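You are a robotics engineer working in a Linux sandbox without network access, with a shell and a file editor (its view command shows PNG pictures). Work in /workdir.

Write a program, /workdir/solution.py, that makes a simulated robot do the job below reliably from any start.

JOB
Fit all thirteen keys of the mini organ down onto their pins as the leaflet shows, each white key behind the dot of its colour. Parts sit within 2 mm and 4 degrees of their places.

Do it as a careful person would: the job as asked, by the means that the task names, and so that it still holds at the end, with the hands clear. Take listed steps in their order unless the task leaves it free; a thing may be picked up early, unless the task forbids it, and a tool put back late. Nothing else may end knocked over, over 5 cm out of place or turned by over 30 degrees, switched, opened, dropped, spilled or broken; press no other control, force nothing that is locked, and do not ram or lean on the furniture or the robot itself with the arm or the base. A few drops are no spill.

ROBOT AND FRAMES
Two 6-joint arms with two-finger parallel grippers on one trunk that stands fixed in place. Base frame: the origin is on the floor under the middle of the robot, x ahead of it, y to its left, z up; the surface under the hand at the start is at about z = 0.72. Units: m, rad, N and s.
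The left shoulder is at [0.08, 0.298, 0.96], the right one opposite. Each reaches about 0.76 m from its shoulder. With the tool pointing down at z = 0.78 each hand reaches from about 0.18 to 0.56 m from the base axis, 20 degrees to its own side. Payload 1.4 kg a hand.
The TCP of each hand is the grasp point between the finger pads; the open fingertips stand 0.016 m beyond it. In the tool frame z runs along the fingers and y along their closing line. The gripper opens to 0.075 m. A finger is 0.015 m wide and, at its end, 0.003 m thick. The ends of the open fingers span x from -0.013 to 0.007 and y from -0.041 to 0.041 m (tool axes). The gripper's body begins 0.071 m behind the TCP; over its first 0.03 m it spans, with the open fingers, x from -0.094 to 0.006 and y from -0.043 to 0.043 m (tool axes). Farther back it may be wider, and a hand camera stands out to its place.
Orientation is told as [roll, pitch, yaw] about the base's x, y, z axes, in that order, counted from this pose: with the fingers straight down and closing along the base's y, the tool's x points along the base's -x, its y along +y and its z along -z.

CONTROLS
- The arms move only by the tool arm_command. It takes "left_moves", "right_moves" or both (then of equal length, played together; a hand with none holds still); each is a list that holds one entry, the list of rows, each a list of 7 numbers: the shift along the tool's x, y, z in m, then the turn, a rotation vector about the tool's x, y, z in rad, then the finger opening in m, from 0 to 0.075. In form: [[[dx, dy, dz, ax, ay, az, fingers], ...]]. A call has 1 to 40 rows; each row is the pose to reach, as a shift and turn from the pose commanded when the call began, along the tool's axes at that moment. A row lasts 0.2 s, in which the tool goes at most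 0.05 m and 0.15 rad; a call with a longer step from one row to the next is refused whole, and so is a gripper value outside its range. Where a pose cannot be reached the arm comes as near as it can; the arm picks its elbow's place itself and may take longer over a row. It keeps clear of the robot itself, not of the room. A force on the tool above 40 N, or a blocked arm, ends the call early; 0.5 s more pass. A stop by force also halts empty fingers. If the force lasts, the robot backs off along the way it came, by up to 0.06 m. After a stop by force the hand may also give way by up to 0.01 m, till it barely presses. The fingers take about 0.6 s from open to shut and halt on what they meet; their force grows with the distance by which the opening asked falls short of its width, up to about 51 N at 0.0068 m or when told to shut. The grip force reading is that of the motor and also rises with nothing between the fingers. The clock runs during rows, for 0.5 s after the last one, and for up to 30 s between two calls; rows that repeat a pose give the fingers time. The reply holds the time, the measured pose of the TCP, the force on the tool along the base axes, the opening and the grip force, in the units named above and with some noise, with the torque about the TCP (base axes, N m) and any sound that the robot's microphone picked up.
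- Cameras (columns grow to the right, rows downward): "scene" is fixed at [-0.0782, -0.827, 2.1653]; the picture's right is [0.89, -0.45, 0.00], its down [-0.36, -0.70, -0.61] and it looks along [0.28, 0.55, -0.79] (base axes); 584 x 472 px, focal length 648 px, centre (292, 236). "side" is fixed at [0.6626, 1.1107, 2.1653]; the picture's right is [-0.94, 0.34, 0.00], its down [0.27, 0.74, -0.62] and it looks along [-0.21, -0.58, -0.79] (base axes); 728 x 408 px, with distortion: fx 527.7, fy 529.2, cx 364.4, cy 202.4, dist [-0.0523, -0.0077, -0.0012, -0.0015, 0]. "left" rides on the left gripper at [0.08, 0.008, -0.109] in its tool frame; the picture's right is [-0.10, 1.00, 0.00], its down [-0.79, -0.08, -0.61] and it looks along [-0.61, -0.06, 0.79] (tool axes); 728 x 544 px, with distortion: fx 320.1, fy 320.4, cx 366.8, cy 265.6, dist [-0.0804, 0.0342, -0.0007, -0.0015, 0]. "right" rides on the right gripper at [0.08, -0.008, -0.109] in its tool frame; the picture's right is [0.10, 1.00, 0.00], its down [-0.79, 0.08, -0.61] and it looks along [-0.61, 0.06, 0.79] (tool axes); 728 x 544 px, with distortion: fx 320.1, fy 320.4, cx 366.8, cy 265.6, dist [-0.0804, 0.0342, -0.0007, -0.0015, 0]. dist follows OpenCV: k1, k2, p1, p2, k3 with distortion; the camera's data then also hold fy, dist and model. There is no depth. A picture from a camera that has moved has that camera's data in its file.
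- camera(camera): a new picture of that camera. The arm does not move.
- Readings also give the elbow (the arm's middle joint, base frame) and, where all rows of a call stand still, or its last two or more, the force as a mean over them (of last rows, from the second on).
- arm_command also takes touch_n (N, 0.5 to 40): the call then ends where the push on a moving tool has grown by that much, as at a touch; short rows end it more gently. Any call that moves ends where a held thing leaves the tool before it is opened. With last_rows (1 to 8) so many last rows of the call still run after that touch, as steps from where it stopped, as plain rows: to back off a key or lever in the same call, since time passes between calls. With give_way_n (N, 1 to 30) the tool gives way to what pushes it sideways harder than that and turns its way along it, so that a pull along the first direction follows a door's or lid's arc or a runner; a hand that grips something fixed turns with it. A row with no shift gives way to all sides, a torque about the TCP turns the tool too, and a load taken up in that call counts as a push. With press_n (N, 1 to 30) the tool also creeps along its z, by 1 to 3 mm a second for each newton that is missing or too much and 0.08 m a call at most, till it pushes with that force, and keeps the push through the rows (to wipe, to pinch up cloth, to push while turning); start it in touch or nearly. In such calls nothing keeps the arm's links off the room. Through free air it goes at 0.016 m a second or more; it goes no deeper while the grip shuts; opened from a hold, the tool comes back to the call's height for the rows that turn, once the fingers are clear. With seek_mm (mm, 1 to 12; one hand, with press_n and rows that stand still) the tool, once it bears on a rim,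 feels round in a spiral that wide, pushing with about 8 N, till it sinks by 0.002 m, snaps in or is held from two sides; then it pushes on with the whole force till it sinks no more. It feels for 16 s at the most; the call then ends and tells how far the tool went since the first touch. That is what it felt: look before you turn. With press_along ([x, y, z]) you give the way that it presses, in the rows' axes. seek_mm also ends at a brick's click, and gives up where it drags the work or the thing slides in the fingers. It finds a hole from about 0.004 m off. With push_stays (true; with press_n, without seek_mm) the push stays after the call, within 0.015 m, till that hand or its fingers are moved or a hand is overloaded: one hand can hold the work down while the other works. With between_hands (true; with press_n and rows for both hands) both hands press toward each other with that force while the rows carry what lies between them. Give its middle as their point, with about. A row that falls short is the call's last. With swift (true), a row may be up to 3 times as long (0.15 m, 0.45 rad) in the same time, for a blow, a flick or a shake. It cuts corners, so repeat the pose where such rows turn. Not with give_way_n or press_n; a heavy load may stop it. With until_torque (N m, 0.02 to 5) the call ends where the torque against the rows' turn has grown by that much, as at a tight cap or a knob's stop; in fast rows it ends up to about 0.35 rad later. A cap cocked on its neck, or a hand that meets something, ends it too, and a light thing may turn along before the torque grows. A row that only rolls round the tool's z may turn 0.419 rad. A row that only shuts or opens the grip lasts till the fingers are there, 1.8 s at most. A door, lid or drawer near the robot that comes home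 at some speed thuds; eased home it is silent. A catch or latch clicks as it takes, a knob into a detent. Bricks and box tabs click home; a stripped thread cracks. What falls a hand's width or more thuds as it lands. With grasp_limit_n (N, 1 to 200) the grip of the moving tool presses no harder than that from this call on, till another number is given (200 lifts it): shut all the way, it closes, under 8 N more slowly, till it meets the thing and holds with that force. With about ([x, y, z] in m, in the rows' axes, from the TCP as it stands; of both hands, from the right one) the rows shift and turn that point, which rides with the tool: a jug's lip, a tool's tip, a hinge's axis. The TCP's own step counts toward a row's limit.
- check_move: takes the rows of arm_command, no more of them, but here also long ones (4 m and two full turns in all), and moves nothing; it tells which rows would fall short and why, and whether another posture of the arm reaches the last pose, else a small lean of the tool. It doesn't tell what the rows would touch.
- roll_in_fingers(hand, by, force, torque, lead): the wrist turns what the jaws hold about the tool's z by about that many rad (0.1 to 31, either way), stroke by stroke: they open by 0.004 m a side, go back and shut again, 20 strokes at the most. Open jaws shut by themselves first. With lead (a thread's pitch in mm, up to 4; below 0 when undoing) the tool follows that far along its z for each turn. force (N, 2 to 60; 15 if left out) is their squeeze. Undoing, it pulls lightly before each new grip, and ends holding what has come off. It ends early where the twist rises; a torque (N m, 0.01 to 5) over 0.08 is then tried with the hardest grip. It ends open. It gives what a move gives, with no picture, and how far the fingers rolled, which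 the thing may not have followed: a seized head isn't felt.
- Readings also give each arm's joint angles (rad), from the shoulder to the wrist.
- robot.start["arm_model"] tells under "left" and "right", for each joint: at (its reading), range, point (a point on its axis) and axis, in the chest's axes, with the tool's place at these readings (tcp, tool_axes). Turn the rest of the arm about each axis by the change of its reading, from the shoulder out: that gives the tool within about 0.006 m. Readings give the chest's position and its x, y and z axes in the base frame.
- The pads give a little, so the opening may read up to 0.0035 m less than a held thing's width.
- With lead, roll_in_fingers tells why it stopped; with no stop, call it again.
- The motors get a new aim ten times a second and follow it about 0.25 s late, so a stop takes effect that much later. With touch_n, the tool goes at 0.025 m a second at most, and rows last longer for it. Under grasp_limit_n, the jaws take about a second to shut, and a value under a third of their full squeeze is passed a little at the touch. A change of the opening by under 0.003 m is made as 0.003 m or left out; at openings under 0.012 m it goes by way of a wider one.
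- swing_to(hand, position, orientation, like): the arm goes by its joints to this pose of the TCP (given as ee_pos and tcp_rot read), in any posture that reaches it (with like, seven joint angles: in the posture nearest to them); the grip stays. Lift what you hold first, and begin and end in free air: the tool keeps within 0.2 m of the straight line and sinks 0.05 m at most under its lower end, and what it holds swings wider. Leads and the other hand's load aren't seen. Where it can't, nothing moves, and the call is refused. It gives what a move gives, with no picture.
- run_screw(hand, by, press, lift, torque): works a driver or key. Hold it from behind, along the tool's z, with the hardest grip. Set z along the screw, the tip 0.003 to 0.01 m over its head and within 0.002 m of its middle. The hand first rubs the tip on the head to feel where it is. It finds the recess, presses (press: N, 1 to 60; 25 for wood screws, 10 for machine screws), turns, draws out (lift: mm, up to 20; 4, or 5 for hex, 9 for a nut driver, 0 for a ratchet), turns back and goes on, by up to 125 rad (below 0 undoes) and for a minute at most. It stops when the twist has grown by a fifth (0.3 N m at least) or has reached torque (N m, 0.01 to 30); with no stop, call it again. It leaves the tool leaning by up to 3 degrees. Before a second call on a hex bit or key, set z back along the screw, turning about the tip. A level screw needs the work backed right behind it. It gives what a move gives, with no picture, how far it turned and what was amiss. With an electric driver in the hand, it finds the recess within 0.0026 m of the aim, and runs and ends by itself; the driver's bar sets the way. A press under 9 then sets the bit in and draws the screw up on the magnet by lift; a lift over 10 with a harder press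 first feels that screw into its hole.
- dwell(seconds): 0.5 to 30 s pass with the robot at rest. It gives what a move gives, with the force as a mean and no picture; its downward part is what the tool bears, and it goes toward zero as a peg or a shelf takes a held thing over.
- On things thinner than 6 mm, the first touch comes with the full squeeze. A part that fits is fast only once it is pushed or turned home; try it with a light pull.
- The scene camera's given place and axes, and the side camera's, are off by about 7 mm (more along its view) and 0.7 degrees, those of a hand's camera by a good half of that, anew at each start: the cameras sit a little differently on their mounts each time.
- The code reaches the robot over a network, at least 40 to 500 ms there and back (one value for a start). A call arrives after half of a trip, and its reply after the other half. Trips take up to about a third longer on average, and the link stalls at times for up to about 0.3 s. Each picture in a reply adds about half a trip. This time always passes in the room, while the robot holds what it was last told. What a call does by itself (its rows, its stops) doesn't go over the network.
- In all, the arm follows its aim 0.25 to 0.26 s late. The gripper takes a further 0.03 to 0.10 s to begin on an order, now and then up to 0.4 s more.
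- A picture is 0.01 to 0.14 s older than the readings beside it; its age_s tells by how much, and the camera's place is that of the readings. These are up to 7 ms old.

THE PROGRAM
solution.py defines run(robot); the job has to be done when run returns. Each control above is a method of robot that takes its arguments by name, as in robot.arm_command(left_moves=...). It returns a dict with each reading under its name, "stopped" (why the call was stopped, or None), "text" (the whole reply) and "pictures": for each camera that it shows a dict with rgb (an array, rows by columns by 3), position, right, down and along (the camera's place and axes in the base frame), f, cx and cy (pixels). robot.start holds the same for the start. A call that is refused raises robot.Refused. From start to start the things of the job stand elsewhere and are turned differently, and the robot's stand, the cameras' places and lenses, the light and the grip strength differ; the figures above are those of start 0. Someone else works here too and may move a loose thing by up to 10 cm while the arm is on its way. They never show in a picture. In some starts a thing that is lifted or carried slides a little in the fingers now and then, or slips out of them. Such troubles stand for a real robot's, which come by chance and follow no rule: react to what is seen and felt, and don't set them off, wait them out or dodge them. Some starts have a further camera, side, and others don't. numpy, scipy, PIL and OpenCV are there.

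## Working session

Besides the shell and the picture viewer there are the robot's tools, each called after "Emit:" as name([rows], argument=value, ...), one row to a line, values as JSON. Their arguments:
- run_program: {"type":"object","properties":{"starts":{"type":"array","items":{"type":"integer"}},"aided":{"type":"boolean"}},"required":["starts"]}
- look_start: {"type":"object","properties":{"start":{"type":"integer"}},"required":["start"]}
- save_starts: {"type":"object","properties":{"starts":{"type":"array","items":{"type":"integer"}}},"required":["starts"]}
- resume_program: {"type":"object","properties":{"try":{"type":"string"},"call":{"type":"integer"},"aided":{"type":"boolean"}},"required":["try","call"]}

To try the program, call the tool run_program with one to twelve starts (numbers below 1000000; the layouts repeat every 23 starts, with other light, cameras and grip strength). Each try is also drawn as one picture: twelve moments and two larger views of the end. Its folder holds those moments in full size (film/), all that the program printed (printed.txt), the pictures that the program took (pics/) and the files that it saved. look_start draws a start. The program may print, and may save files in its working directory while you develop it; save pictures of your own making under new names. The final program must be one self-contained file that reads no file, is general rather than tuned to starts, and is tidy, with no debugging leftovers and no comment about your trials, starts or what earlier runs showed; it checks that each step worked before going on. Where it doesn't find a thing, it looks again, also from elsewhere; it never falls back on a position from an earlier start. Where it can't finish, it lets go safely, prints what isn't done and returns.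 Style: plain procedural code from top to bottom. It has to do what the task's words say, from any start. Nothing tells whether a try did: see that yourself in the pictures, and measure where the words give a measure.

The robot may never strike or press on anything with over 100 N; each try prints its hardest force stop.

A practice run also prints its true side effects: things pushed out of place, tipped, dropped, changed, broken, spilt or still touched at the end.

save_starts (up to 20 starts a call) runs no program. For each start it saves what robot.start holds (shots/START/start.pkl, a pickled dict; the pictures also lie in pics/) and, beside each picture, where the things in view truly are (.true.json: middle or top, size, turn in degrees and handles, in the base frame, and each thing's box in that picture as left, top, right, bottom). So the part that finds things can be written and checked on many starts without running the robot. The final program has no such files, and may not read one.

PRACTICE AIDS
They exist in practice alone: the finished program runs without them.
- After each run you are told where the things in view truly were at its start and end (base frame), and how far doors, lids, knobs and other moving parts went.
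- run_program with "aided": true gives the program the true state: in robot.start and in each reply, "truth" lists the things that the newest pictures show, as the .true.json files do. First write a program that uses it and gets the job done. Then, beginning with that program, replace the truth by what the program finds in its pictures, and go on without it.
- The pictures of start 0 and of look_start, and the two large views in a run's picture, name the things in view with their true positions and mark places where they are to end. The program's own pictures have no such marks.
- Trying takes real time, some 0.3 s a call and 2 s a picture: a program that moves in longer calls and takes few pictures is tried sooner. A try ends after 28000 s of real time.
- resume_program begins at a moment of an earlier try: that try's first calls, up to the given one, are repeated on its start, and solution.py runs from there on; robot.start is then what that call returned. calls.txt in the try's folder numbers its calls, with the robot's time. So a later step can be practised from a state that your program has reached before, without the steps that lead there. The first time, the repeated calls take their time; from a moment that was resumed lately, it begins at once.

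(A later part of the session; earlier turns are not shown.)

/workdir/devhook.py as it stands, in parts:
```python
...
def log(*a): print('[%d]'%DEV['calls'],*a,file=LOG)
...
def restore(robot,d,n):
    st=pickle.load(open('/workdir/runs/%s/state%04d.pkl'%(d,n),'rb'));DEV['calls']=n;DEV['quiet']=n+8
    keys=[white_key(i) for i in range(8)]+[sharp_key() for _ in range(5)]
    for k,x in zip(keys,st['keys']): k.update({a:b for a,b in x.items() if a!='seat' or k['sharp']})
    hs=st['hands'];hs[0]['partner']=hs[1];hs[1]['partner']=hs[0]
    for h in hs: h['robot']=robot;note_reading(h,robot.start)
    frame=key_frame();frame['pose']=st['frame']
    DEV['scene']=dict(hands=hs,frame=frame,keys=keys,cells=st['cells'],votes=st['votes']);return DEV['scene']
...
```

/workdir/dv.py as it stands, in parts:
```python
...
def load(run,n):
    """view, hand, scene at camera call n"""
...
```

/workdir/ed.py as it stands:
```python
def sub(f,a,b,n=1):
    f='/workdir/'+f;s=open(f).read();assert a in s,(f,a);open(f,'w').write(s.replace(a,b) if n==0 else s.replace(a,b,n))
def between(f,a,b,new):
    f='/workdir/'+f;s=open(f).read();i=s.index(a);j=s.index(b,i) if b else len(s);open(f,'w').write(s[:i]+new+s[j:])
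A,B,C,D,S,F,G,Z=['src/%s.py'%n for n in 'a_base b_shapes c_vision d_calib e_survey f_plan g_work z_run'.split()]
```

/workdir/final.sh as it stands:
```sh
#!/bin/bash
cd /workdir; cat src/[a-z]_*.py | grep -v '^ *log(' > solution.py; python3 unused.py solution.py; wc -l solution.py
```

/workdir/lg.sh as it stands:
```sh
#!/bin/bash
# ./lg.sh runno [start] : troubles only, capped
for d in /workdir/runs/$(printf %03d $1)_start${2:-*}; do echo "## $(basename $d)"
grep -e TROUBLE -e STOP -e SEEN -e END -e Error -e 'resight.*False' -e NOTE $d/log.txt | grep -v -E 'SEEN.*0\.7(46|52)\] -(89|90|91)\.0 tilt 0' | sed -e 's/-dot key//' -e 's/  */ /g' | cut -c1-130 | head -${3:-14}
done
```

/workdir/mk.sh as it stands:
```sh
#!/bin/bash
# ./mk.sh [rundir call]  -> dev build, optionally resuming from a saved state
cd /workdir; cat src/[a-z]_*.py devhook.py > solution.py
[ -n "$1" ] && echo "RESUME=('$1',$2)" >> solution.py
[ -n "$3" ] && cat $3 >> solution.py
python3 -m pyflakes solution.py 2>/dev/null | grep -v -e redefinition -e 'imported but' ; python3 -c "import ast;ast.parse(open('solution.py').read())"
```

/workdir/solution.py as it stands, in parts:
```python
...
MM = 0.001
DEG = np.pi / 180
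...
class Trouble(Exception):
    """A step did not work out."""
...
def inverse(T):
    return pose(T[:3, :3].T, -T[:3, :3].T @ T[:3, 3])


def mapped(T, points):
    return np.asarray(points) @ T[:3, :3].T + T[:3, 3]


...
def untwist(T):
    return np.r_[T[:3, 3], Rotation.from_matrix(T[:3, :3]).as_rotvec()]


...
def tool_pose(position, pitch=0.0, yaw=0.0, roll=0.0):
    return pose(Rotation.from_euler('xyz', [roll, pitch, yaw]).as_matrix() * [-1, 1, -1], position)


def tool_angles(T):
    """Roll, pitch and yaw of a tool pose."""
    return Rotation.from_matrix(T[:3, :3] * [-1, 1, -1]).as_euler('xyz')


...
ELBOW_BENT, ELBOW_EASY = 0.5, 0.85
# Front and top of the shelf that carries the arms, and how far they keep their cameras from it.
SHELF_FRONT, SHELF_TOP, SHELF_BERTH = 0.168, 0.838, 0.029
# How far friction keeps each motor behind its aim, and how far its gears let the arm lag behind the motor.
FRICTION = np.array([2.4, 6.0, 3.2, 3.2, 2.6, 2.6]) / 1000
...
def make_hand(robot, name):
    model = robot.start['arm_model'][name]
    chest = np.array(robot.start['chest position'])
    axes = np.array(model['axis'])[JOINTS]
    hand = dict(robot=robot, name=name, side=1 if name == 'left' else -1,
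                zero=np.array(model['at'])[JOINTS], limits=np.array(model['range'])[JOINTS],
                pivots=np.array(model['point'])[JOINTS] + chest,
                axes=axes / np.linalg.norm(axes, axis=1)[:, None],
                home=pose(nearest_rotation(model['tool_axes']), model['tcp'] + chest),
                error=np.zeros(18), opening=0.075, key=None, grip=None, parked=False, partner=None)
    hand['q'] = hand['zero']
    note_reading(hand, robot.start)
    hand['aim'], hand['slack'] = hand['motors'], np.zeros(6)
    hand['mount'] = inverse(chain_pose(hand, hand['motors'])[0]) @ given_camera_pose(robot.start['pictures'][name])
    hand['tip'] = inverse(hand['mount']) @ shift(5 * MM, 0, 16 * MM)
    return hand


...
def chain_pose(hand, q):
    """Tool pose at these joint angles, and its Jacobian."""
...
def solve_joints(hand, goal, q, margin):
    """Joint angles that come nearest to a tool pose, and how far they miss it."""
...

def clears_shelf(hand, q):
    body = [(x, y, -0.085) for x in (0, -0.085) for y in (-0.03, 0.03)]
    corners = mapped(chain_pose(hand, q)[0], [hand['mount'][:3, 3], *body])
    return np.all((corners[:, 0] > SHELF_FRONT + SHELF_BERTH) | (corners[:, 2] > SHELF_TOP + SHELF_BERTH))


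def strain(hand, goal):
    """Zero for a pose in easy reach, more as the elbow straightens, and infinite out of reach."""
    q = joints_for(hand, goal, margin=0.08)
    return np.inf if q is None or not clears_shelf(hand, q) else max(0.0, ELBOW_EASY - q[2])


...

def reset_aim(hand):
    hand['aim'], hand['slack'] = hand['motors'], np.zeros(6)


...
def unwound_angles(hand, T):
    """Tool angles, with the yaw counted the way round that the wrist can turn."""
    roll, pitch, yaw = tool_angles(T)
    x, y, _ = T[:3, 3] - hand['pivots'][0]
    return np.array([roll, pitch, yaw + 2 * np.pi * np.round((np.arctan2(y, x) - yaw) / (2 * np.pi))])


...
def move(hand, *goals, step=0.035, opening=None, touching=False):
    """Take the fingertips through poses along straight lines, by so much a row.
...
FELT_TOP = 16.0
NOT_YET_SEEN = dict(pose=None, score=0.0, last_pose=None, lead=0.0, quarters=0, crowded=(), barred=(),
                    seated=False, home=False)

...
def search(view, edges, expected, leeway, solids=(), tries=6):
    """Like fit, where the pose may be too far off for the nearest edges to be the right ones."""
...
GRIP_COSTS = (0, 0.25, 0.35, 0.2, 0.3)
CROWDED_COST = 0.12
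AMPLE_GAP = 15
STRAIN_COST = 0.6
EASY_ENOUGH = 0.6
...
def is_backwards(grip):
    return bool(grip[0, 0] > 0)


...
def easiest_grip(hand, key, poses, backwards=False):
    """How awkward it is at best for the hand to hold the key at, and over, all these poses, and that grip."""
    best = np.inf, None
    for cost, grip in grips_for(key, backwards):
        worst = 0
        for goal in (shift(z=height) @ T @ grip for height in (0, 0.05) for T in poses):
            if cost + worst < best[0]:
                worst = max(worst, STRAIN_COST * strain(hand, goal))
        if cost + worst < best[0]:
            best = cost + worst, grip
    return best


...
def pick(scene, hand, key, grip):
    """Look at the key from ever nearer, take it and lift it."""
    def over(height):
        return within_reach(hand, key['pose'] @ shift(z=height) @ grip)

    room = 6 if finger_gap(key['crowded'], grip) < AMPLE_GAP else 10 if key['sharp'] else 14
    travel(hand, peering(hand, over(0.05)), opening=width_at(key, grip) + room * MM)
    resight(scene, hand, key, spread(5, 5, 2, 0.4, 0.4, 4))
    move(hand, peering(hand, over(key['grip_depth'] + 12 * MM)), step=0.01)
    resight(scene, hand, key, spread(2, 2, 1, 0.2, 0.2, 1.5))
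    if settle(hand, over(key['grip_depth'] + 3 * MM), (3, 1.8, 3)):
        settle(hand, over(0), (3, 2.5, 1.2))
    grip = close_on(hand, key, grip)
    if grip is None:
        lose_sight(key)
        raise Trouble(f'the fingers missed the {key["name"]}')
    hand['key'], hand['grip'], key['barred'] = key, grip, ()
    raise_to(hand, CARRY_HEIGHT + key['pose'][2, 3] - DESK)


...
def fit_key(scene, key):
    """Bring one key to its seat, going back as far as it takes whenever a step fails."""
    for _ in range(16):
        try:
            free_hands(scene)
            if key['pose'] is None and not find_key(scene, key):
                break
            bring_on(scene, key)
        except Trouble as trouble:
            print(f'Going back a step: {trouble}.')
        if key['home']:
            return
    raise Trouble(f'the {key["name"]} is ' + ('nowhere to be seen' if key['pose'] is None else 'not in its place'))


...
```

View /workdir/runs/039_start110/film.png

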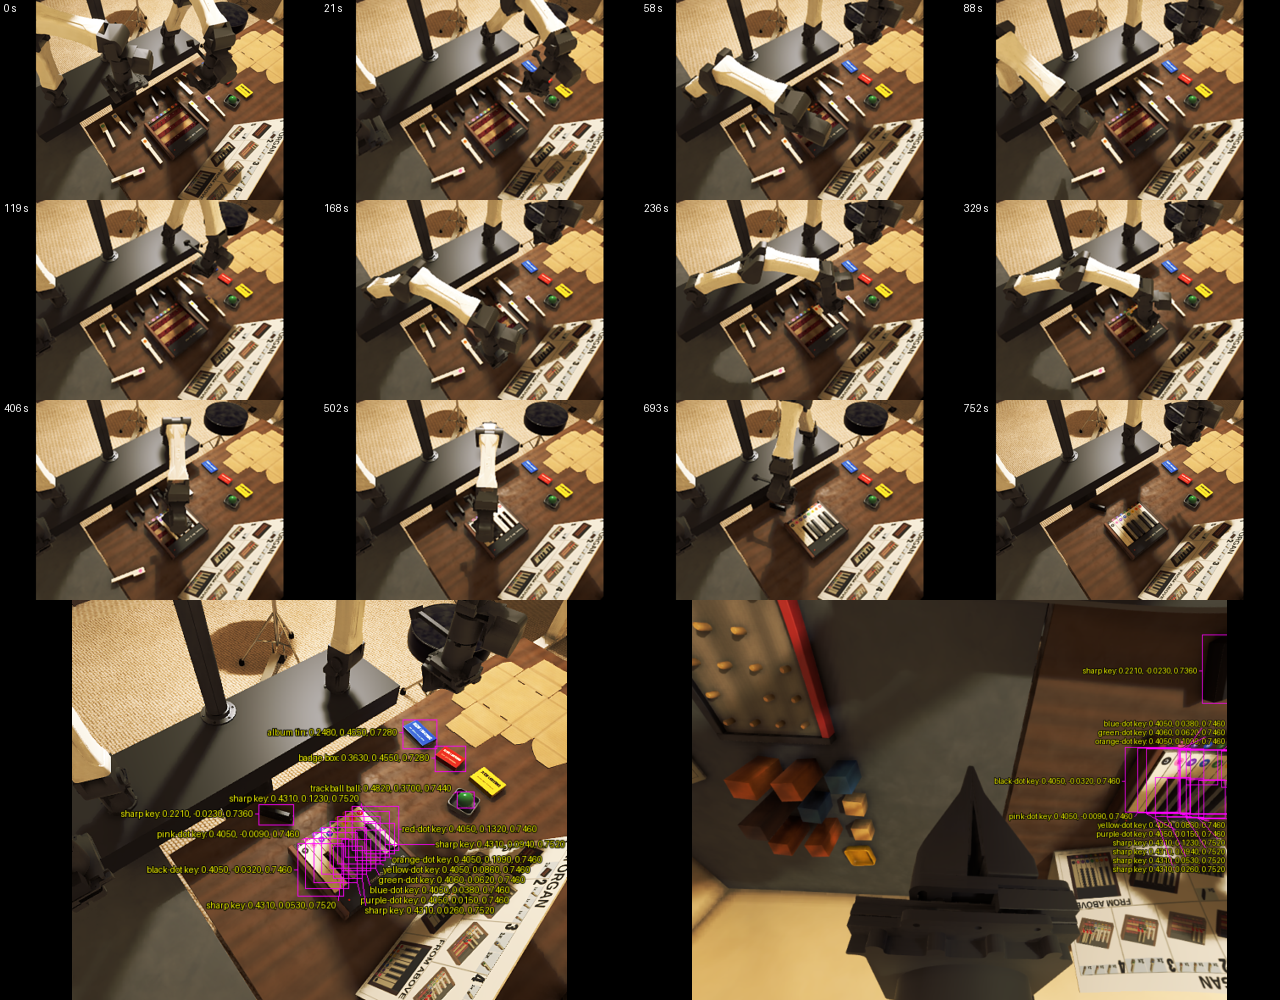

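```bash
cd /workdir; d=runs/039_start110; sed -n '500,587p' $d/calls.txt | awk '{printf "%s:%s:%s ",$1,$2,substr($4,1,1)}'; echo; cat $d/pics/631_left.json | head -c 900
```

```text
500:663.6:a 501:663.6:c 502:665.2:a 503:666.6:a 504:667.5:a 505:669.1:a 506:671.2:a 507:671.3:c 508:672.5:a 509:676.0:a 510:676.0:c 511:677.5:a 512:677.5:c 513:679.1:a 514:680.9:a 515:682.3:a 516:683.6:a 517:685.3:a 518:686.3:a 519:686.4:c 520:688.3:a 521:690.5:a 522:691.8:a 523:693.0:a 524:693.8:a 525:701.1:a 526:701.2:c 527:702.2:a 528:703.7:a 529:703.8:c 530:704.8:a 531:705.8:a 532:706.6:a 533:706.6:c 534:707.6:a 535:708.7:a 536:708.8:c 537:709.8:a 538:710.9:a 539:711.6:a 540:711.7:c 541:712.7:a 542:713.7:a 543:714.5:a 544:714.6:c 545:715.5:a 546:716.3:a 547:717.4:a 548:718.1:a 549:718.2:c 550:719.2:a 551:720.3:a 552:721.1:a 553:721.1:c 554:722.1:a 555:722.9:a 556:723.9:a 557:724.7:a 558:724.7:c 559:725.7:a 560:726.8:a 561:727.5:a 562:727.6:c 563:728.6:a 564:729.7:a 565:730.5:a 566:730.5:c 567:731.5:a 568:732.5:a 569:733.3:a 570:733.4:c 571:734.3:a 572:735.4:a 573:736.1:a 574:736.2:c 575:737.1:a 576:738.2:a 577:739.0:a 578:739.0:c 579:740.0:a 580:741.1:a 581:742.0:a 582:742.1:c 583:743.0:a 584:743.8:a 585:745.0:a 586:750.8:a 587:751.5:a 
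{"position": [0.3045, 0.0378, 0.8888], "right": [0.5413, -0.8391, 0.0538], "down": [-0.4821, -0.2573, 0.8375], "along": [-0.6889, -0.4792, -0.5438], "f": 320.1, "cx": 366.8, "cy": 265.6, "fy": 320.4, "dist": [-0.0804, 0.0342, -0.0007, -0.0015, 0], "model": "radial", "age_s": 0.03}
```

```bash
cd /workdir; cat > x5.py <<'E'
# dev: probe the shelf limit with check_move
def run(robot):
    hs=[make_hand(robot,n) for n in('left','right')];rng=np.random.default_rng(0);out=[]
    for h in hs: h['partner']=hs[h is hs[0]]
    DEV['scene']=None
    for h in hs: move(h,tool_pose([0.27,h['side']*0.38,0.97]))
    for i in range(500):
        h=hs[i%2];y=h['side']*rng.uniform(-.15,.4);z=rng.uniform(.735,.80);pitch=rng.uniform(-.7,.45)
        if i%3==0: pitch=rng.uniform(-.15,.15)
        yaw=np.arctan2(y-h['pivots'][0][1],.2)+rng.uniform(-2.0,2.0)
        start=chain_pose(h,h['aim'])[0];xs=np.arange(.345,.12,-.007)
        goals=[tool_pose([x,y,z],pitch,yaw) for x in xs]
        qs=[solve_joints(h,G,h['zero'],0.05) for G in goals]
        if max(m for q,m in qs[:25])>1e-4: continue
        a0=unwound_angles(h,start);a1=unwound_angles(h,goals[0])
        pre=[tool_pose([.33,start[1,3]+(y-start[1,3])*s,.95],pitch*s,a0[2]+(a1[2]-a0[2])*s) for s in(.33,.66,1)]
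        rows=[[*map(float,untwist(inverse(start)@T)),0.02] for T in pre+goals]
        try: r=robot.check_move(**{h['name']+'_moves':[rows]})
        except robot.Refused as e: log('refused',e);continue
        out.append(dict(hand=h['name'],goals=goals,qs=qs,text=r['text'],mount=h['mount']))
        if len(out)<4: log(r['text'])
    pickle.dump(out,open('probe.pkl','wb'))
E
./mk.sh; cat x5.py >> solution.py
```

```text
(no output)
```

Emit:
run_program(starts=[18], aided=true)

```text
start 18: the program ran to its end; ended at 99 s after 426 calls; force stops 0; side effects: none; picture: runs/040_start18/film.png
truly, at the start (base frame, m): red-dot key middle [0.255, 0.309, 0.73], turned -77.0 degrees; orange-dot key middle [0.44, -0.102, 0.73], turned -91.0 degrees; yellow-dot key middle [0.424, 0.197, 0.73], turned -91.0 degrees; green-dot key middle [0.259, -0.217, 0.73], turned -98.0 degrees; blue-dot key middle [0.25, -0.137, 0.73], turned -88.0 degrees; purple-dot key middle [0.453, 0.281, 0.73], turned -96.0 degrees; pink-dot key middle [0.465, -0.24, 0.73], turned 163.0 degrees; black-dot key middle [0.261, 0.239, 0.73], turned -91.0 degrees; sharp key middle [0.257, 0.16, 0.736], turned 81.0 degrees; sharp key middle [0.209, 0.117, 0.736], turned -82.0 degrees; sharp key middle [0.24, 0.06, 0.736], turned -101.0 degrees; sharp key middle [0.229, -0.021, 0.736], turned -93.0 degrees; sharp key middle [0.253, -0.084, 0.736], turned 88.0 degrees; key frame middle [0.422, 0.05, 0.736], turned -90.0 degrees; trackball ball middle [0.482, 0.37, 0.744], turned 2.0 degrees; odds dish middle [0.482, 0.37, 0.729], turned 13.0 degrees
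truly, at the end (base frame, m): red-dot key middle [0.255, 0.309, 0.73], turned -77.0 degrees; orange-dot key middle [0.44, -0.102, 0.73], turned -91.0 degrees; yellow-dot key middle [0.424, 0.197, 0.73], turned -91.0 degrees; green-dot key middle [0.259, -0.217, 0.73], turned -98.0 degrees; blue-dot key middle [0.25, -0.137, 0.73], turned -88.0 degrees; purple-dot key middle [0.453, 0.281, 0.73], turned -96.0 degrees; pink-dot key middle [0.465, -0.24, 0.73], turned 163.0 degrees; black-dot key middle [0.261, 0.239, 0.73], turned -91.0 degrees; sharp key middle [0.257, 0.16, 0.736], turned 81.0 degrees; sharp key middle [0.209, 0.117, 0.736], turned -82.0 degrees; sharp key middle [0.24, 0.06, 0.736], turned -101.0 degrees; sharp key middle [0.229, -0.021, 0.736], turned -93.0 degrees; sharp key middle [0.253, -0.084, 0.736], turned 88.0 degrees; album tin middle [0.248, 0.455, 0.728], turned -6.0 degrees; badge box middle [0.363, 0.455, 0.728], turned 7.0 degrees; trackball ball middle [0.482, 0.37, 0.744], turned 2.0 degrees
```

```bash
cd /workdir; ./final.sh; head -c 2500 runs/040_start18/log.txt
```

```text
unused top ['run']
move UNDEFINED {'step', 'opening', 'goals', 'touching'}
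1805 solution.py
[0]       move [ 0.34  0.54 -0.78] inno [ 2.54  4.06 -0.18 -1.53  5.95  2.04] slack [-1.  1. -1.  1. -1. -1.] 
[0]       move [ 0.02  0.5  -1.77] inno [ 4.43  3.37  4.66 -4.1   4.32  5.93] slack [-1.  1. -1.  1.  1. -1.] 
[0] left hand would fall short: row 18, 19, 20, 21, 22, 23, 24, 25, 26, 27, 28, 29, 30, 31, 32, 33, 34, 35, 36 (row 18: the arm would meet the robot's body; short by 0.01 m and 0.0 rad; no clear posture reaches the last pose from here)
[0] right hand would fall short: row 30, 31, 32, 33, 34, 35, 36 (row 30: the arm would meet the robot's body; short by 0.009 m and 0.0 rad; no clear posture reaches the last pose from here)
[0] left hand would fall short: row 22, 23, 24, 25, 26, 27, 28, 29, 30, 31, 32, 33, 34, 35, 36 (row 22: the arm would meet the robot's body; short by 0.007 m and 0.0 rad; no clear posture reaches the last pose from here)
```

```bash
cd /workdir; cat > t46.py <<'E'
import pickle,re,numpy as np,collections
exec(open('solution.py').read())
np.set_printoptions(precision=3,suppress=True,linewidth=200)
P=pickle.load(open('runs/040_start18/probe.pkl','rb'));D=[]
print(collections.Counter(re.sub(r'\d+','',p['text'].split('(')[-1].split(';')[0]) for p in P))
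for p in P:
    m=re.search(r'\(row (\d+): the arm would meet.*?short by ([\d.]+) m',p['text'])
    if not m: continue
    i=int(m.group(1))-4
    if i<1: continue
    T=p['goals'][i].copy();T[0,3]+=.0035
    D.append((T,p['mount'],p['hand'],p['qs'][i][0]))
print(len(D))
pickle.dump(D,open('shelf.pkl','wb'))
def old(T,m):
    body=[(x,y,-.085) for x in(0,-.085) for y in(-.03,.03)]
    c=mapped(T,[m[:3,3],*body]);return np.maximum(c[:,0]-SHELF_FRONT,c[:,2]-SHELF_TOP).min()
o=np.array([old(T,m) for T,m,*_ in D])*1e3
print(np.percentile(o,[0,5,25,50,75,90,95,100]))
for i in np.argsort(-o)[:25]:
    T=D[i][0];print('%.0f'%o[i],D[i][2],T[:3,3],tool_angles(T)[1:])
E
python3 t46.py | head -40
```

```text
Counter({"row : the arm would meet the robot's body": 374, ' is at the shoulder)': 50})
374
[-28.268  12.201  19.247  24.326  30.06   39.856  44.817  65.66 ]
66 left [0.236 0.014 0.798] [-0.28  -2.626]
65 left [ 0.215 -0.018  0.798] [-0.607 -2.442]
64 right [0.236 0.036 0.798] [-0.307  2.331]
64 right [0.229 0.01  0.79 ] [-0.446  2.312]
59 left [ 0.222 -0.088  0.785] [-0.677 -2.15 ]
58 left [0.243 0.208 0.786] [-0.362 -2.204]
57 left [ 0.215 -0.024  0.791] [-0.686 -2.241]
56 left [0.222 0.053 0.774] [-0.681 -2.229]
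52 right [ 0.243 -0.004  0.779] [-0.382  2.343]
51 right [ 0.257 -0.16   0.796] [-0.101  2.119]
51 left [0.25  0.398 0.782] [-0.31   2.131]
50 right [0.236 0.107 0.777] [-0.385  1.925]
49 right [ 0.25  -0.247  0.793] [-0.109  1.912]
49 left [ 0.236 -0.09   0.772] [-0.489 -1.915]
47 left [ 0.201 -0.002  0.8  ] [-0.035  0.558]
46 left [0.222 0.398 0.799] [0.045 1.212]
45 left [0.257 0.121 0.779] [-0.273 -2.546]
45 left [0.194 0.116 0.8  ] [0.192 0.58 ]
45 left [0.243 0.15  0.778] [-0.282 -1.879]
45 left [0.222 0.389 0.798] [-0.121  1.432]
44 left [ 0.243 -0.027  0.767] [-0.505 -2.07 ]
44 right [ 0.257 -0.158  0.785] [-0.153  2.18 ]
44 left [0.229 0.015 0.762] [-0.667 -2.462]
44 right [ 0.208 -0.262  0.797] [ 0.085 -0.917]
42 left [0.18  0.141 0.797] [0.229 0.302]
```

```bash
cd /workdir; cat > t47.py <<'E'
import pickle,re,numpy as np,collections
exec(open('solution.py').read())
np.set_printoptions(precision=1,suppress=True,linewidth=200)
D=pickle.load(open('shelf.pkl','rb'));Ts=np.array([d[0] for d in D]);cam=np.array([mapped(d[0],d[1][:3,3]) for d in D])*1e3
def gap(p,K):
    b=p[3:3+3*K].reshape(K,3);b=np.vstack([b,b*[1,-1,1]])
    c=np.einsum('nij,kj->nki',Ts[:,:3,:3],b)+Ts[:,None,:3,3]*1e3
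    def d(c): return np.hypot(np.maximum(c[...,0]-168,0),np.maximum(c[...,2]-838,0))+np.minimum(np.maximum(c[...,0]-168,c[...,2]-838),0)
    return np.minimum((d(c)-p[0]).min(1),d(cam)-p[1])
rng=np.random.default_rng(0)
for K in(2,3,4,5):
    best=None
    for t in range(40):
        p0=np.r_[10,25,0,np.c_[rng.uniform(-100,10,K),rng.uniform(10,50,K),rng.uniform(-170,-40,K)].ravel()]
        r=least_squares(lambda p:np.r_[gap(p,K),1e-2*(p-p0),p[0]-10],p0,loss='soft_l1',f_scale=3)
        if best is None or r.cost<best.cost: best=r
    g=gap(best.x,K);print(K,'%.0f'%best.cost,best.x[:2],best.x[3:].reshape(K,3).tolist().__repr__()[:0],best.x[3:],np.percentile(g,[0,1,5,25,50,75,95,99,100]))
for i in np.argsort(-np.abs(g))[:10]: print('%.0f'%g[i],D[i][2],Ts[i][:3,3]*1e3,tool_angles(Ts[i])[1:]/DEG)
E
python3 t47.py | head -40
```

```text
2 1856 [18.9 18.5]  [-10.8  40.1 -47.9 -77.2  39.4 -44.6] [-46.7  -9.5  -5.5  -2.2  -0.1   2.2   6.6  12.4  24.9]
3 1639 [11.  18.4]  [-50.2  41.7 -29.9 -82.5  46.1 -42.7  -4.8  46.5 -48.5] [-46.7  -9.2  -5.1  -2.1   0.    2.    6.1  12.2  25.1]
4 1638 [11.  18.4]  [ -82.5   46.1  -42.7  -50.2   41.7  -29.9   -4.8   46.5  -48.5  -48.7   38.7 -154.1] [-46.7  -9.2  -5.1  -2.1   0.    2.    6.1  12.2  25.1]
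5 1619 [10.2 18.4]  [ -50.3   42.4  -29.2   -4.2   47.2  -48.3  -68.2   -6.6 -128.4  -82.6   46.9  -41.8  -83.5  -29.2  -76.5] [-46.7  -8.9  -5.   -2.1   0.    1.9   6.1  12.2  25.4]
-47 right [ 236.5 -389.7  744.7] [-24.9  29. ]
25 left [201.5 278.  792.8] [-2.5  0.2]
25 right [ 215.5 -325.2  786.4] [-9.1  5.2]
-18 left [229.5 138.3 736.9] [  22.4 -105.2]
-15 left [222.5 381.3 771.5] [-23.1 -37. ]
14 right [ 194.5 -211.9  781.6] [-5.  3.]
13 right [ 208.5 -187.4  774.1] [-8.4 17.6]
12 left [208.5 308.6 763.4] [ -3.9 -12.8]
-10 right [ 306.5 -108.1  737. ] [-37.2  -3. ]
10 right [ 201.5 -309.1  756. ] [1.  6.6]
```

```bash
cd /workdir; cat > t48.py <<'E'
import pickle,numpy as np
exec(open('solution.py').read())
np.set_printoptions(precision=1,suppress=True,linewidth=200)
D=pickle.load(open('shelf.pkl','rb'));Ts=np.array([d[0] for d in D]);cam=np.array([mapped(d[0],d[1][:3,3]) for d in D])*1e3
def gap(b):
    b=np.reshape(b,(-1,3));b=np.vstack([b,b*[1,-1,1]])
    c=np.concatenate([np.einsum('nij,kj->nki',Ts[:,:3,:3],b)+Ts[:,None,:3,3]*1e3,cam[:,None]],1)
    return np.maximum(c[...,0]-168,c[...,2]-838).min(1)
p0=np.array([-10,40,-48,-77,40,-45.])
r=least_squares(lambda p:gap(p)-19,p0,loss='soft_l1',f_scale=3);print(r.x,np.percentile(gap(r.x),[0,1,5,25,50,75,95,99,100]))
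for b in([(-12,38,-50),(-76,38,-50)],[(-10,38,-48),(-75,38,-48)]):
    g=gap(b);print(b,np.percentile(g,[0,1,5,25,50,75,95,99,100]),(g>29).sum())
for i in np.argsort(-g)[:8]: print('%.0f'%g[i],D[i][2],Ts[i][:3,3]*1e3,tool_angles(Ts[i])[1:]/DEG,cam[i])
E
python3 t48.py | head -20
```

```text
[-10.7  39.9 -52.1 -76.9  39.4 -47.1] [-28.3   8.9  12.8  16.3  19.   21.   25.2  31.7  43.4]
[(-12, 38, -50), (-76, 38, -50)] [-28.3   9.4  13.2  17.7  20.6  22.7  25.9  32.6  43.4] 11
[(-10, 38, -48), (-75, 38, -48)] [-28.3   9.5  12.7  17.2  20.1  22.2  25.7  31.8  43.4] 8
43 right [ 215.5 -325.2  786.4] [-9.1  5.2] [ 119.7 -341.3  881.4]
41 left [201.5 278.  792.8] [-2.5  0.2] [116.3 286.  899.8]
38 left [215.5 -18.  798.4] [ -34.8 -139.9] [319.7  58.8 843.3]
32 left [215.5 -24.2 791. ] [ -39.3 -128.4] [304.2  74.2 825.6]
32 right [ 208.5 -187.4  774.1] [-8.4 17.6] [ 119.4 -223.3  870.2]
31 left [222.5 -88.5 785. ] [ -38.8 -123.2] [301.7  17.4 820.8]
30 right [ 194.5 -211.9  781.6] [-5.  3.] [ 105.3 -223.9  883.3]
30 left [208.5 308.6 763.4] [ -3.9 -12.8] [124.7 336.2 868.3]
```

```bash
cd /workdir; cat > e2.py <<'E'
from ed import *
sub(A,"""# Front and top of the shelf that carries the arms, and how far they keep their cameras from it.
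SHELF_FRONT, SHELF_TOP, SHELF_BERTH = 0.168, 0.838, 0.029
""","""# Front and top of the shelf that carries the arms, and how far they keep cameras and grippers from it.
SHELF_FRONT, SHELF_TOP, SHELF_BERTH = 0.168, 0.838, 0.029
GRIPPER_CORNERS = [(x, y, -0.048) for x in (-0.010, -0.075) for y in (-0.038, 0.038)]
""")
sub(A,"error=np.zeros(18), opening=0.075, key=None,","error=np.zeros(18), berth=SHELF_BERTH, opening=0.075, key=None,")
between(A,"def clears_shelf","\n\ndef strain","""def clears_shelf(hand, q):
    corners = mapped(chain_pose(hand, q)[0], [hand['mount'][:3, 3], *GRIPPER_CORNERS])
    return np.all((corners[:, 0] > SHELF_FRONT + hand['berth']) | (corners[:, 2] > SHELF_TOP + hand['berth']))
""")
sub(A,"""        reset_aim(hand)
        raise Trouble(f'the {hand["name"]} arm falls short""","""        reset_aim(hand)
        hand['berth'] += 5 * MM
        raise Trouble(f'the {hand["name"]} arm falls short""")
sub(A,"""    where it ends up corrects what its aim is taken to be.\"\"\"""","""    where it ends up corrects what its aim is taken to be. An arm that falls short keeps wider of the shelf.\"\"\"""")
sub(B,"crowded=(), barred=(),\n                    seated=False","crowded=(), barred=(),\n                    missed=(), seated=False")
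sub(F,"CROWDED_COST = 0.12\n","CROWDED_COST = 0.12\nMISSED_COST = 0.3\n")
sub(F,"""            best = cost + worst, grip
    return best
""","""            best = cost + worst, grip
    return best[0] + MISSED_COST * max(key['missed'].count((hand['name'], backwards)) - 1, 0), best[1]
""")
sub(G,"""    room = 6 if finger_gap""","""    key['missed'] += ((hand['name'], is_backwards(grip)),)
    room = 6 if finger_gap""")
sub(G,"""    hand['key'], hand['grip'], key['barred'] = key, grip, ()
""","""    hand.update(key=key, grip=grip)
    key.update(barred=(), missed=())
""")
sub(G,'''    """Look at the key from ever nearer, take it and lift it."""''','''    """Look at the key from ever nearer, take it and lift it. Until it is taken, this way counts as a miss."""''')
sub(G,"""whenever a step fails.\"\"\"
""","""whenever a step fails.\"\"\"
    for hand in scene['hands']:
        hand['berth'] = SHELF_BERTH
""")
E
python3 e2.py; sed -i "s/for h in hs: h\['robot'\]=robot;/for h in hs: h['robot']=robot;h.setdefault('berth',SHELF_BERTH);/" devhook.py; ./final.sh;  awk 'length>120' solution.py; ./mk.sh
```

```text
unused top ['run']
move UNDEFINED {'goals', 'opening', 'touching', 'step'}
1811 solution.py
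```

Emit:
run_program(starts=[110,102,104,112,107,101], aided=true)

```text
start 110: the program ran to its end; ended at 751 s after 574 calls; force stops 0; side effects: none; picture: runs/041_start110/film.png
truly, at the start (base frame, m): red-dot key middle [0.255, 0.309, 0.73], turned -77.0 degrees; orange-dot key middle [0.44, -0.102, 0.73], turned -91.0 degrees; yellow-dot key middle [0.424, 0.197, 0.73], turned -91.0 degrees; green-dot key middle [0.259, -0.217, 0.73], turned -98.0 degrees; blue-dot key middle [0.25, -0.137, 0.73], turned -88.0 degrees; purple-dot key middle [0.453, 0.281, 0.73], turned -96.0 degrees; pink-dot key middle [0.465, -0.24, 0.73], turned 163.0 degrees; black-dot key middle [0.261, 0.239, 0.73], turned -91.0 degrees; sharp key middle [0.257, 0.16, 0.736], turned 81.0 degrees; sharp key middle [0.209, 0.117, 0.736], turned -82.0 degrees; sharp key middle [0.24, 0.06, 0.736], turned -101.0 degrees; sharp key middle [0.229, -0.021, 0.736], turned -93.0 degrees; sharp key middle [0.253, -0.084, 0.736], turned 88.0 degrees; key frame middle [0.422, 0.05, 0.736], turned -90.0 degrees; trackball ball middle [0.482, 0.37, 0.744], turned 2.0 degrees; odds dish middle [0.482, 0.37, 0.729], turned 13.0 degrees
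truly, at the end (base frame, m): red-dot key middle [0.405, 0.132, 0.746], turned -90.0 degrees; orange-dot key middle [0.405, 0.109, 0.746], turned -90.0 degrees; yellow-dot key middle [0.405, 0.085, 0.746], turned -90.0 degrees; green-dot key middle [0.405, 0.062, 0.746], turned -90.0 degrees; blue-dot key middle [0.405, 0.038, 0.746], turned -90.0 degrees; purple-dot key middle [0.405, 0.015, 0.746], turned -90.0 degrees; pink-dot key middle [0.405, -0.009, 0.746], turned -90.0 degrees; black-dot key middle [0.405, -0.032, 0.746], turned -90.0 degrees; sharp key middle [0.431, 0.123, 0.752], turned -90.0 degrees; sharp key middle [0.431, 0.094, 0.752], turned -90.0 degrees; sharp key middle [0.43, 0.053, 0.752], turned -90.0 degrees; sharp key middle [0.431, 0.026, 0.752], turned -90.0 degrees; sharp key middle [0.431, 0.0, 0.752], turned -90.0 degrees; album tin middle [0.248, 0.455, 0.728], turned -6.0 degrees; badge box middle [0.363, 0.455, 0.728], turned 7.0 degrees; trackball ball middle [0.482, 0.37, 0.744], turned 2.0 degrees
All thirteen keys are down on their pins.

start 102: the program ran to its end; ended at 865 s after 557 calls; force stops 0; side effects: none; picture: runs/041_start102/film.png
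truly, at the start (base frame, m): red-dot key middle [0.387, 0.323, 0.73], turned -60.0 degrees; orange-dot key middle [0.637, -0.148, 0.73], turned -95.0 degrees; yellow-dot key middle [0.623, 0.255, 0.73], turned -72.0 degrees; green-dot key middle [0.41, -0.213, 0.73], turned -79.0 degrees; blue-dot key middle [0.429, -0.13, 0.73], turned -87.0 degrees; purple-dot key middle [0.585, 0.36, 0.73], turned -60.0 degrees; pink-dot key middle [0.594, -0.225, 0.73], turned 74.0 degrees; black-dot key middle [0.403, 0.229, 0.73], turned -83.0 degrees; sharp key middle [0.402, 0.17, 0.736], turned -67.0 degrees; sharp key middle [0.389, 0.094, 0.736], turned -88.0 degrees; sharp key middle [0.388, 0.034, 0.736], turned -86.0 degrees; sharp key middle [0.41, -0.003, 0.736], turned -89.0 degrees; sharp key middle [0.399, -0.064, 0.736], turned -121.0 degrees; album tin middle [0.398, 0.455, 0.728], turned -6.0 degrees; brown mailer right front ear middle [0.376, 0.672, 0.721], turned to -0.0 degrees (shut 90.0, open 0.0); brown mailer right inner wall middle [0.473, 0.581, 0.721], turned to 0.0 degrees (shut 90.0, open 0.0)
truly, at the end (base frame, m): red-dot key middle [0.555, 0.132, 0.746], turned -90.0 degrees; orange-dot key middle [0.555, 0.109, 0.746], turned -90.0 degrees; yellow-dot key middle [0.556, 0.085, 0.746], turned -90.0 degrees; green-dot key middle [0.556, 0.062, 0.746], turned -90.0 degrees; blue-dot key middle [0.555, 0.039, 0.746], turned -90.0 degrees; purple-dot key middle [0.556, 0.015, 0.746], turned -90.0 degrees; pink-dot key middle [0.556, -0.009, 0.746], turned -90.0 degrees; black-dot key middle [0.556, -0.032, 0.746], turned -90.0 degrees; sharp key middle [0.581, 0.123, 0.752], turned -90.0 degrees; sharp key middle [0.581, 0.094, 0.752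], turned -90.0 degrees; sharp key middle [0.581, 0.053, 0.752], turned -90.0 degrees; sharp key middle [0.581, 0.026, 0.752], turned -90.0 degrees; sharp key middle [0.581, 0.001, 0.752], turned -90.0 degrees; album tin middle [0.398, 0.455, 0.728], turned -6.0 degrees; badge box middle [0.513, 0.455, 0.728], turned 7.0 degrees; brown mailer right inner wall middle [0.473, 0.581, 0.721], turned to 0.0 degrees (shut 90.0, open 0.0)
truly, parts that move: brown mailer right front ear turns from 90 (shut) to 0 (open) degrees: -0 at the start, -0 to -0 on the way, -0 at the end; brown mailer right inner wall turns from 90 (shut) to 0 (open) degrees: 0 at the start, 0 to 0 on the way, 0 at the end
Going back a step: the pink-dot key is not where it was.
All thirteen keys are down on their pins.

start 104: the program ran to its end; ended at 727 s after 530 calls; force stops 0; side effects: none; picture: runs/041_start104/film.png
truly, at the start (base frame, m): red-dot key middle [0.364, 0.434, 0.73], turned 94.0 degrees; orange-dot key middle [0.56, -0.08, 0.73], turned -77.0 degrees; yellow-dot key middle [0.535, 0.277, 0.73], turned -79.0 degrees; green-dot key middle [0.293, -0.13, 0.73], turned -107.0 degrees; blue-dot key middle [0.285, -0.059, 0.73], turned -87.0 degrees; purple-dot key middle [0.479, 0.346, 0.73], turned -82.0 degrees; pink-dot key middle [0.45, -0.159, 0.73], turned -113.0 degrees; black-dot key middle [0.323, 0.28, 0.73], turned -92.0 degrees; sharp key middle [0.279, 0.241, 0.736], turned 88.0 degrees; sharp key middle [0.267, 0.156, 0.736], turned -120.0 degrees; sharp key middle [0.304, 0.099, 0.736], turned -81.0 degrees; sharp key middle [0.273, 0.064, 0.736], turned -90.0 degrees; sharp key middle [0.264, 0.008, 0.736], turned -101.0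 degrees; key frame middle [0.472, 0.1, 0.736], turned -90.0 degrees; album tin middle [0.298, 0.505, 0.728], turned -6.0 degrees; badge box middle [0.413, 0.505, 0.728], turned 7.0 degrees
truly, at the end (base frame, m): red-dot key middle [0.455, 0.182, 0.746], turned -90.0 degrees; orange-dot key middle [0.456, 0.159, 0.746], turned -90.0 degrees; yellow-dot key middle [0.455, 0.135, 0.746], turned -90.0 degrees; green-dot key middle [0.455, 0.112, 0.746], turned -90.0 degrees; blue-dot key middle [0.455, 0.088, 0.746], turned -90.0 degrees; purple-dot key middle [0.456, 0.065, 0.746], turned -90.0 degrees; pink-dot key middle [0.455, 0.041, 0.746], turned -90.0 degrees; black-dot key middle [0.455, 0.018, 0.746], turned -90.0 degrees; sharp key middle [0.48, 0.173, 0.752], turned -90.0 degrees; sharp key middle [0.48, 0.144, 0.752], turned -90.0 degrees; sharp key middle [0.481, 0.103, 0.752], turned -90.0 degrees; sharp key middle [0.481, 0.076, 0.752], turned -90.0 degrees; sharp key middle [0.48, 0.05, 0.752], turned -91.0 degrees; album tin middle [0.298, 0.505, 0.728], turned -6.0 degrees; badge box middle [0.413, 0.505, 0.728], turned 7.0 degrees; brown mailer right inner wall middle [0.373, 0.631, 0.721], turned to 0.0 degrees (shut 90.0, open 0.0)
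truly, parts that move: brown mailer right inner wall turns from 90 (shut) to 0 (open) degrees: 0 at the start, 0 to 0 on the way, 0 at the end
All thirteen keys are down on their pins.

start 112: the program ran to its end; ended at 873 s after 632 calls; force stops 0; side effects: none; picture: runs/041_start112/film.png
truly, at the start (base frame, m): red-dot key middle [0.295, 0.206, 0.73], turned -58.0 degrees; orange-dot key middle [0.516, -0.214, 0.73], turned -96.0 degrees; yellow-dot key middle [0.504, 0.121, 0.73], turned -80.0 degrees; green-dot key middle [0.323, -0.316, 0.73], turned -86.0 degrees; blue-dot key middle [0.336, -0.251, 0.73], turned -85.0 degrees; purple-dot key middle [0.515, 0.188, 0.73], turned -100.0 degrees; pink-dot key middle [0.506, -0.307, 0.73], turned -94.0 degrees; black-dot key middle [0.305, 0.11, 0.73], turned -89.0 degrees; sharp key middle [0.276, 0.048, 0.736], turned -77.0 degrees; sharp key middle [0.261, -0.004, 0.736], turned -101.0 degrees; sharp key middle [0.267, -0.052, 0.736], turned -105.0 degrees; sharp key middle [0.291, -0.109, 0.736], turned -94.0 degrees; sharp key middle [0.264, -0.178, 0.736], turned -126.0 degrees; key frame middle [0.472, -0.05, 0.736], turned -90.0 degrees; album tin middle [0.298, 0.355, 0.728], turned -6.0 degrees; leaflet middle [0.717, -0.129, 0.853], turned -85.0 degrees
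truly, at the end (base frame, m): red-dot key middle [0.455, 0.032, 0.746], turned -90.0 degrees; orange-dot key middle [0.455, 0.009, 0.746], turned -90.0 degrees; yellow-dot key middle [0.455, -0.015, 0.746], turned -90.0 degrees; green-dot key middle [0.455, -0.038, 0.746], turned -90.0 degrees; blue-dot key middle [0.455, -0.062, 0.746], turned -90.0 degrees; purple-dot key middle [0.455, -0.085, 0.746], turned -90.0 degrees; pink-dot key middle [0.455, -0.109, 0.746], turned -90.0 degrees; black-dot key middle [0.455, -0.132, 0.746], turned -90.0 degrees; sharp key middle [0.48, 0.023, 0.752], turned -90.0 degrees; sharp key middle [0.481, -0.006, 0.752], turned -90.0 degrees; sharp key middle [0.48, -0.047, 0.752], turned -90.0 degrees; sharp key middle [0.481, -0.074, 0.752], turned -90.0 degrees; sharp key middle [0.481, -0.1, 0.752], turned -90.0 degrees; album tin middle [0.298, 0.355, 0.728], turned -6.0 degrees; badge box middle [0.413, 0.355, 0.728], turned 7.0 degrees; brown mailer right front ear middle [0.276, 0.572, 0.721], turned to -0.0 degrees (shut 90.0, open 0.0)
truly, parts that move: brown mailer right inner wall turns from 90 (shut) to 0 (open) degrees: 0 at the start, 0 to 0 on the way, 0 at the end; brown mailer right front ear turns from 90 (shut) to 0 (open) degrees: -0 at the start, -0 to -0 on the way, -0 at the end
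Going back a step: the orange-dot key is not where it was.
Going back a step: the sharp key does not go onto its pins.
All thirteen keys are down on their pins.

start 107: the program ran to its end; ended at 686 s after 508 calls; force stops 0; side effects: none; picture: runs/041_start107/film.png
truly, at the start (base frame, m): red-dot key middle [0.334, 0.284, 0.73], turned -70.0 degrees; orange-dot key middle [0.514, -0.164, 0.73], turned -97.0 degrees; yellow-dot key middle [0.522, 0.172, 0.73], turned -117.0 degrees; green-dot key middle [0.316, -0.272, 0.73], turned -73.0 degrees; blue-dot key middle [0.339, -0.149, 0.73], turned -80.0 degrees; purple-dot key middle [0.496, 0.269, 0.73], turned -80.0 degrees; pink-dot key middle [0.478, -0.266, 0.73], turned 120.0 degrees; black-dot key middle [0.309, 0.153, 0.73], turned -89.0 degrees; sharp key middle [0.29, 0.094, 0.736], turned -93.0 degrees; sharp key middle [0.304, 0.051, 0.736], turned -95.0 degrees; sharp key middle [0.277, 0.003, 0.736], turned -92.0 degrees; sharp key middle [0.276, -0.043, 0.736], turned -79.0 degrees; sharp key middle [0.275, -0.092, 0.736], turned -107.0 degrees; key frame middle [0.472, 0.0, 0.736], turned -90.0 degrees; album tin middle [0.298, 0.405, 0.728], turned -6.0 degrees; badge box middle [0.413, 0.405, 0.728], turned 7.0 degrees
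truly, at the end (base frame, m): red-dot key middle [0.455, 0.082, 0.746], turned -90.0 degrees; orange-dot key middle [0.455, 0.059, 0.746], turned -90.0 degrees; yellow-dot key middle [0.456, 0.035, 0.746], turned -90.0 degrees; green-dot key middle [0.455, 0.012, 0.746], turned -90.0 degrees; blue-dot key middle [0.455, -0.012, 0.746], turned -90.0 degrees; purple-dot key middle [0.455, -0.036, 0.746], turned -90.0 degrees; pink-dot key middle [0.455, -0.059, 0.746], turned -90.0 degrees; black-dot key middle [0.455, -0.082, 0.746], turned -90.0 degrees; sharp key middle [0.481, 0.073, 0.752], turned -90.0 degrees; sharp key middle [0.481, 0.044, 0.752], turned -90.0 degrees; sharp key middle [0.481, 0.003, 0.752], turned -90.0 degrees; sharp key middle [0.48, -0.023, 0.752], turned -91.0 degrees; sharp key middle [0.481, -0.049, 0.752], turned -90.0 degrees; album tin middle [0.298, 0.405, 0.728], turned -6.0 degrees; badge box middle [0.413, 0.405, 0.728], turned 7.0 degrees; brown mailer right inner wall middle [0.373, 0.531, 0.721], turned to 0.0 degrees (shut 90.0, open 0.0)
truly, parts that move: brown mailer right inner wall turns from 90 (shut) to 0 (open) degrees: 0 at the start, 0 to 0 on the way, 0 at the end
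All thirteen keys are down on their pins.

start 101: the program ran to its end; ended at 662 s after 499 calls; force stops 0; side effects: none; picture: runs/041_start101/film.png
truly, at the start (base frame, m): red-dot key middle [0.267, 0.269, 0.73], turned -98.0 degrees; orange-dot key middle [0.466, -0.157, 0.73], turned -86.0 degrees; yellow-dot key middle [0.424, 0.198, 0.73], turned -92.0 degrees; green-dot key middle [0.264, -0.212, 0.73], turned 105.0 degrees; blue-dot key middle [0.297, -0.146, 0.73], turned -88.0 degrees; purple-dot key middle [0.446, 0.287, 0.73], turned -89.0 degrees; pink-dot key middle [0.45, -0.237, 0.73], turned -87.0 degrees; black-dot key middle [0.233, 0.191, 0.73], turned -90.0 degrees; sharp key middle [0.253, 0.113, 0.736], turned 69.0 degrees; sharp key middle [0.24, 0.038, 0.736], turned -89.0 degrees; sharp key middle [0.225, -0.017, 0.736], turned -87.0 degrees; sharp key middle [0.254, -0.058, 0.736], turned -93.0 degrees; sharp key middle [0.242, -0.091, 0.736], turned -93.0 degrees; key frame middle [0.422, 0.0, 0.736], turned -90.0 degrees; leaflet middle [0.695, -0.035, 0.853], turned -76.0 degrees; album tin middle [0.248, 0.405, 0.728], turned -6.0 degrees
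truly, at the end (base frame, m): red-dot key middle [0.406, 0.082, 0.746], turned -90.0 degrees; orange-dot key middle [0.405, 0.059, 0.746], turned -90.0 degrees; yellow-dot key middle [0.405, 0.035, 0.746], turned -90.0 degrees; green-dot key middle [0.405, 0.012, 0.746], turned -90.0 degrees; blue-dot key middle [0.405, -0.012, 0.746], turned -90.0 degrees; purple-dot key middle [0.406, -0.035, 0.746], turned -90.0 degrees; pink-dot key middle [0.405, -0.059, 0.746], turned -90.0 degrees; black-dot key middle [0.405, -0.082, 0.746], turned -90.0 degrees; sharp key middle [0.43, 0.073, 0.752], turned -90.0 degrees; sharp key middle [0.43, 0.044, 0.752], turned -90.0 degrees; sharp key middle [0.431, 0.003, 0.752], turned -90.0 degrees; sharp key middle [0.431, -0.023, 0.752], turned -90.0 degrees; sharp key middle [0.43, -0.05, 0.752], turned -90.0 degrees; album tin middle [0.248, 0.405, 0.728], turned -6.0 degrees; badge box middle [0.363, 0.405, 0.728], turned 7.0 degrees; brown mailer right inner wall middle [0.323, 0.531, 0.721], turned to 0.0 degrees (shut 90.0, open 0.0)
truly, parts that move: brown mailer right inner wall turns from 90 (shut) to 0 (open) degrees: 0 at the start, 0 to 0 on the way, 0 at the end
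All thirteen keys are down on their pins.
```

```bash
cd /workdir; ./final.sh >/dev/null; ./lg.sh 41 '*' 16 | grep -v -e blocked | head -70
```

```text
## 041_start101
[74] NOTE slid far 53.15714285714286 40.128571428571426
[175] SEEN green [0.245, -0.236, 0.73] 31.0 tilt 0 prev [ 245. -235. 772. 31. 1.]
[312] SEEN black [0.319, 0.176, 0.73] -89.0 tilt 0 prev [321. 177. 767. -89. 1.]
[414] SEEN sharp key [0.348, -0.153, 0.736] -89.0 tilt 0 prev [ 350. -154. 779. -89. 1.]
[453] NOTE slid far 68.01428571428572 53.92753623188406
[499] END 13 seated 816s
## 041_start102
[114] SEEN orange [0.534, -0.111, 0.73] -115.0 tilt 0 prev [ 530. -109. 772. -114. 0.]
[310] SEEN pink [0.496, -0.173, 0.73] 29.0 tilt 0 prev [ 494. -171. 773. 30. 1.]
[312] resight pink False 0.98 109 [-0.13 -0.29 -0.08 0. -0.07 -0.02]
[312] TROUBLE the pink is not where it was
[324] NOTE fallen ['0.83/715', '0.83/715', '0.83/715', '0.83/713']
[324] NOTE fallen ['0.83/715', '0.53/292', '0.46/256', '0.40/293']
[324] NOTE lies 0 [ 504.21 -170.42 719.74] [ -0.88 0.66 119.64]
[557] END 13 seated 1036s
## 041_start104
[82] SEEN red [0.346, 0.386, 0.73] 29.0 tilt 0 prev [347. 383. 771. 29. 0.]
[130] SEEN orange [0.442, -0.088, 0.73] -127.0 tilt 0 prev [ 440. -88. 770. -126. 0.]
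[350] SEEN sharp key [0.292, 0.376, 0.736] 18.0 tilt 0 prev [290. 377. 777. 17. 1.]
[444] NOTE slid far 27.574468085106382 21.355555555555554
[453] SEEN sharp key [0.324, -0.059, 0.736] -90.0 tilt 0 prev [325. -60. 776. -91. 0.]
[494] NOTE slid far 29.454545454545457 22.755555555555556
[501] SEEN sharp key [0.308, -0.026, 0.736] 162.0 tilt 0 prev [305. -32. 771. 161. 2.]
[530] END 13 seated 856s
## 041_start107
[263] SEEN pink [0.479, -0.233, 0.73] -6.0 tilt 0 prev [ 479. -233. 774. -7. 1.]
[394] SEEN sharp key [0.378, -0.153, 0.736] -90.0 tilt 0 prev [ 379. -152. 779. -90. 0.]
[437] SEEN sharp key [0.381, -0.151, 0.736] -102.0 tilt 0 prev [ 379. -150. 777. -103. 0.]
[479] SEEN sharp key [0.292, -0.125, 0.736] -54.0 tilt 0 prev [ 291. -124. 778. -54. 0.]
[508] END 13 seated 807s
## 041_start110
[180] SEEN green [0.292, -0.214, 0.73] -68.0 tilt 0 prev [ 290. -213. 772. -68. 1.]
[323] SEEN black [0.292, 0.269, 0.73] -164.0 tilt 0 prev [ 293. 269. 768. -164. 0.]
[366] SEEN sharp key [0.292, 0.26, 0.736] -8.0 tilt 0 prev [291. 259. 775. -8. 1.]
[507] SEEN sharp key [0.229, -0.016, 0.736] 111.0 tilt 0 prev [229. -15. 778. 112. 1.]
[525] SEEN sharp key [0.248, 0.011, 0.736] 135.0 tilt 0 prev [247. 12. 776. 135. 2.]
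[534] NOTE slid far 28.313725490196077 17.789473684210527
[543] SEEN sharp key [0.258, 0.038, 0.736] 173.0 tilt 0 prev [256. 28. 778. 172. 0.]
[574] END 13 seated 897s
## 041_start112
[99] SEEN orange [0.49, -0.275, 0.73] -85.0 tilt 0 prev [ 516. -214. 730. -96. 0.]
[99] resight orange False 0.03 3 [ 0. 2.73 0.01 -0.01 -0. 0.09]
[99] TROUBLE the orange is not where it was
[111] NOTE fallen ['0.86/407', '0.86/405', '0.85/406', '0.85/406']
[111] NOTE fallen ['0.86/407', '0.76/387', '0.63/225', '0.50/215']
[111] NOTE lies 0 [ 498.52 -290.62 719.88] [-1.66 -1.45 4.3 ]
[111] ===== orange right pitch -0.20 x 12 NOTE crowded 15 
[337] SEEN sharp key [0.324, 0.134, 0.736] -161.0 tilt 0 prev [ 324. 132. 775. -160. 1.]
[376] NOTE slid far 27.769230769230766 20.48
[385] SEEN sharp key [0.338, 0.144, 0.736] -18.0 tilt 0 prev [336. 136. 776. -17. 2.]
[420] NOTE slid far 30.13953488372093 22.348837209302324
[427] SEEN sharp key [0.324, 0.001, 0.736] 7.0 tilt 0 prev [324. 7. 772. 7. 1.]
```

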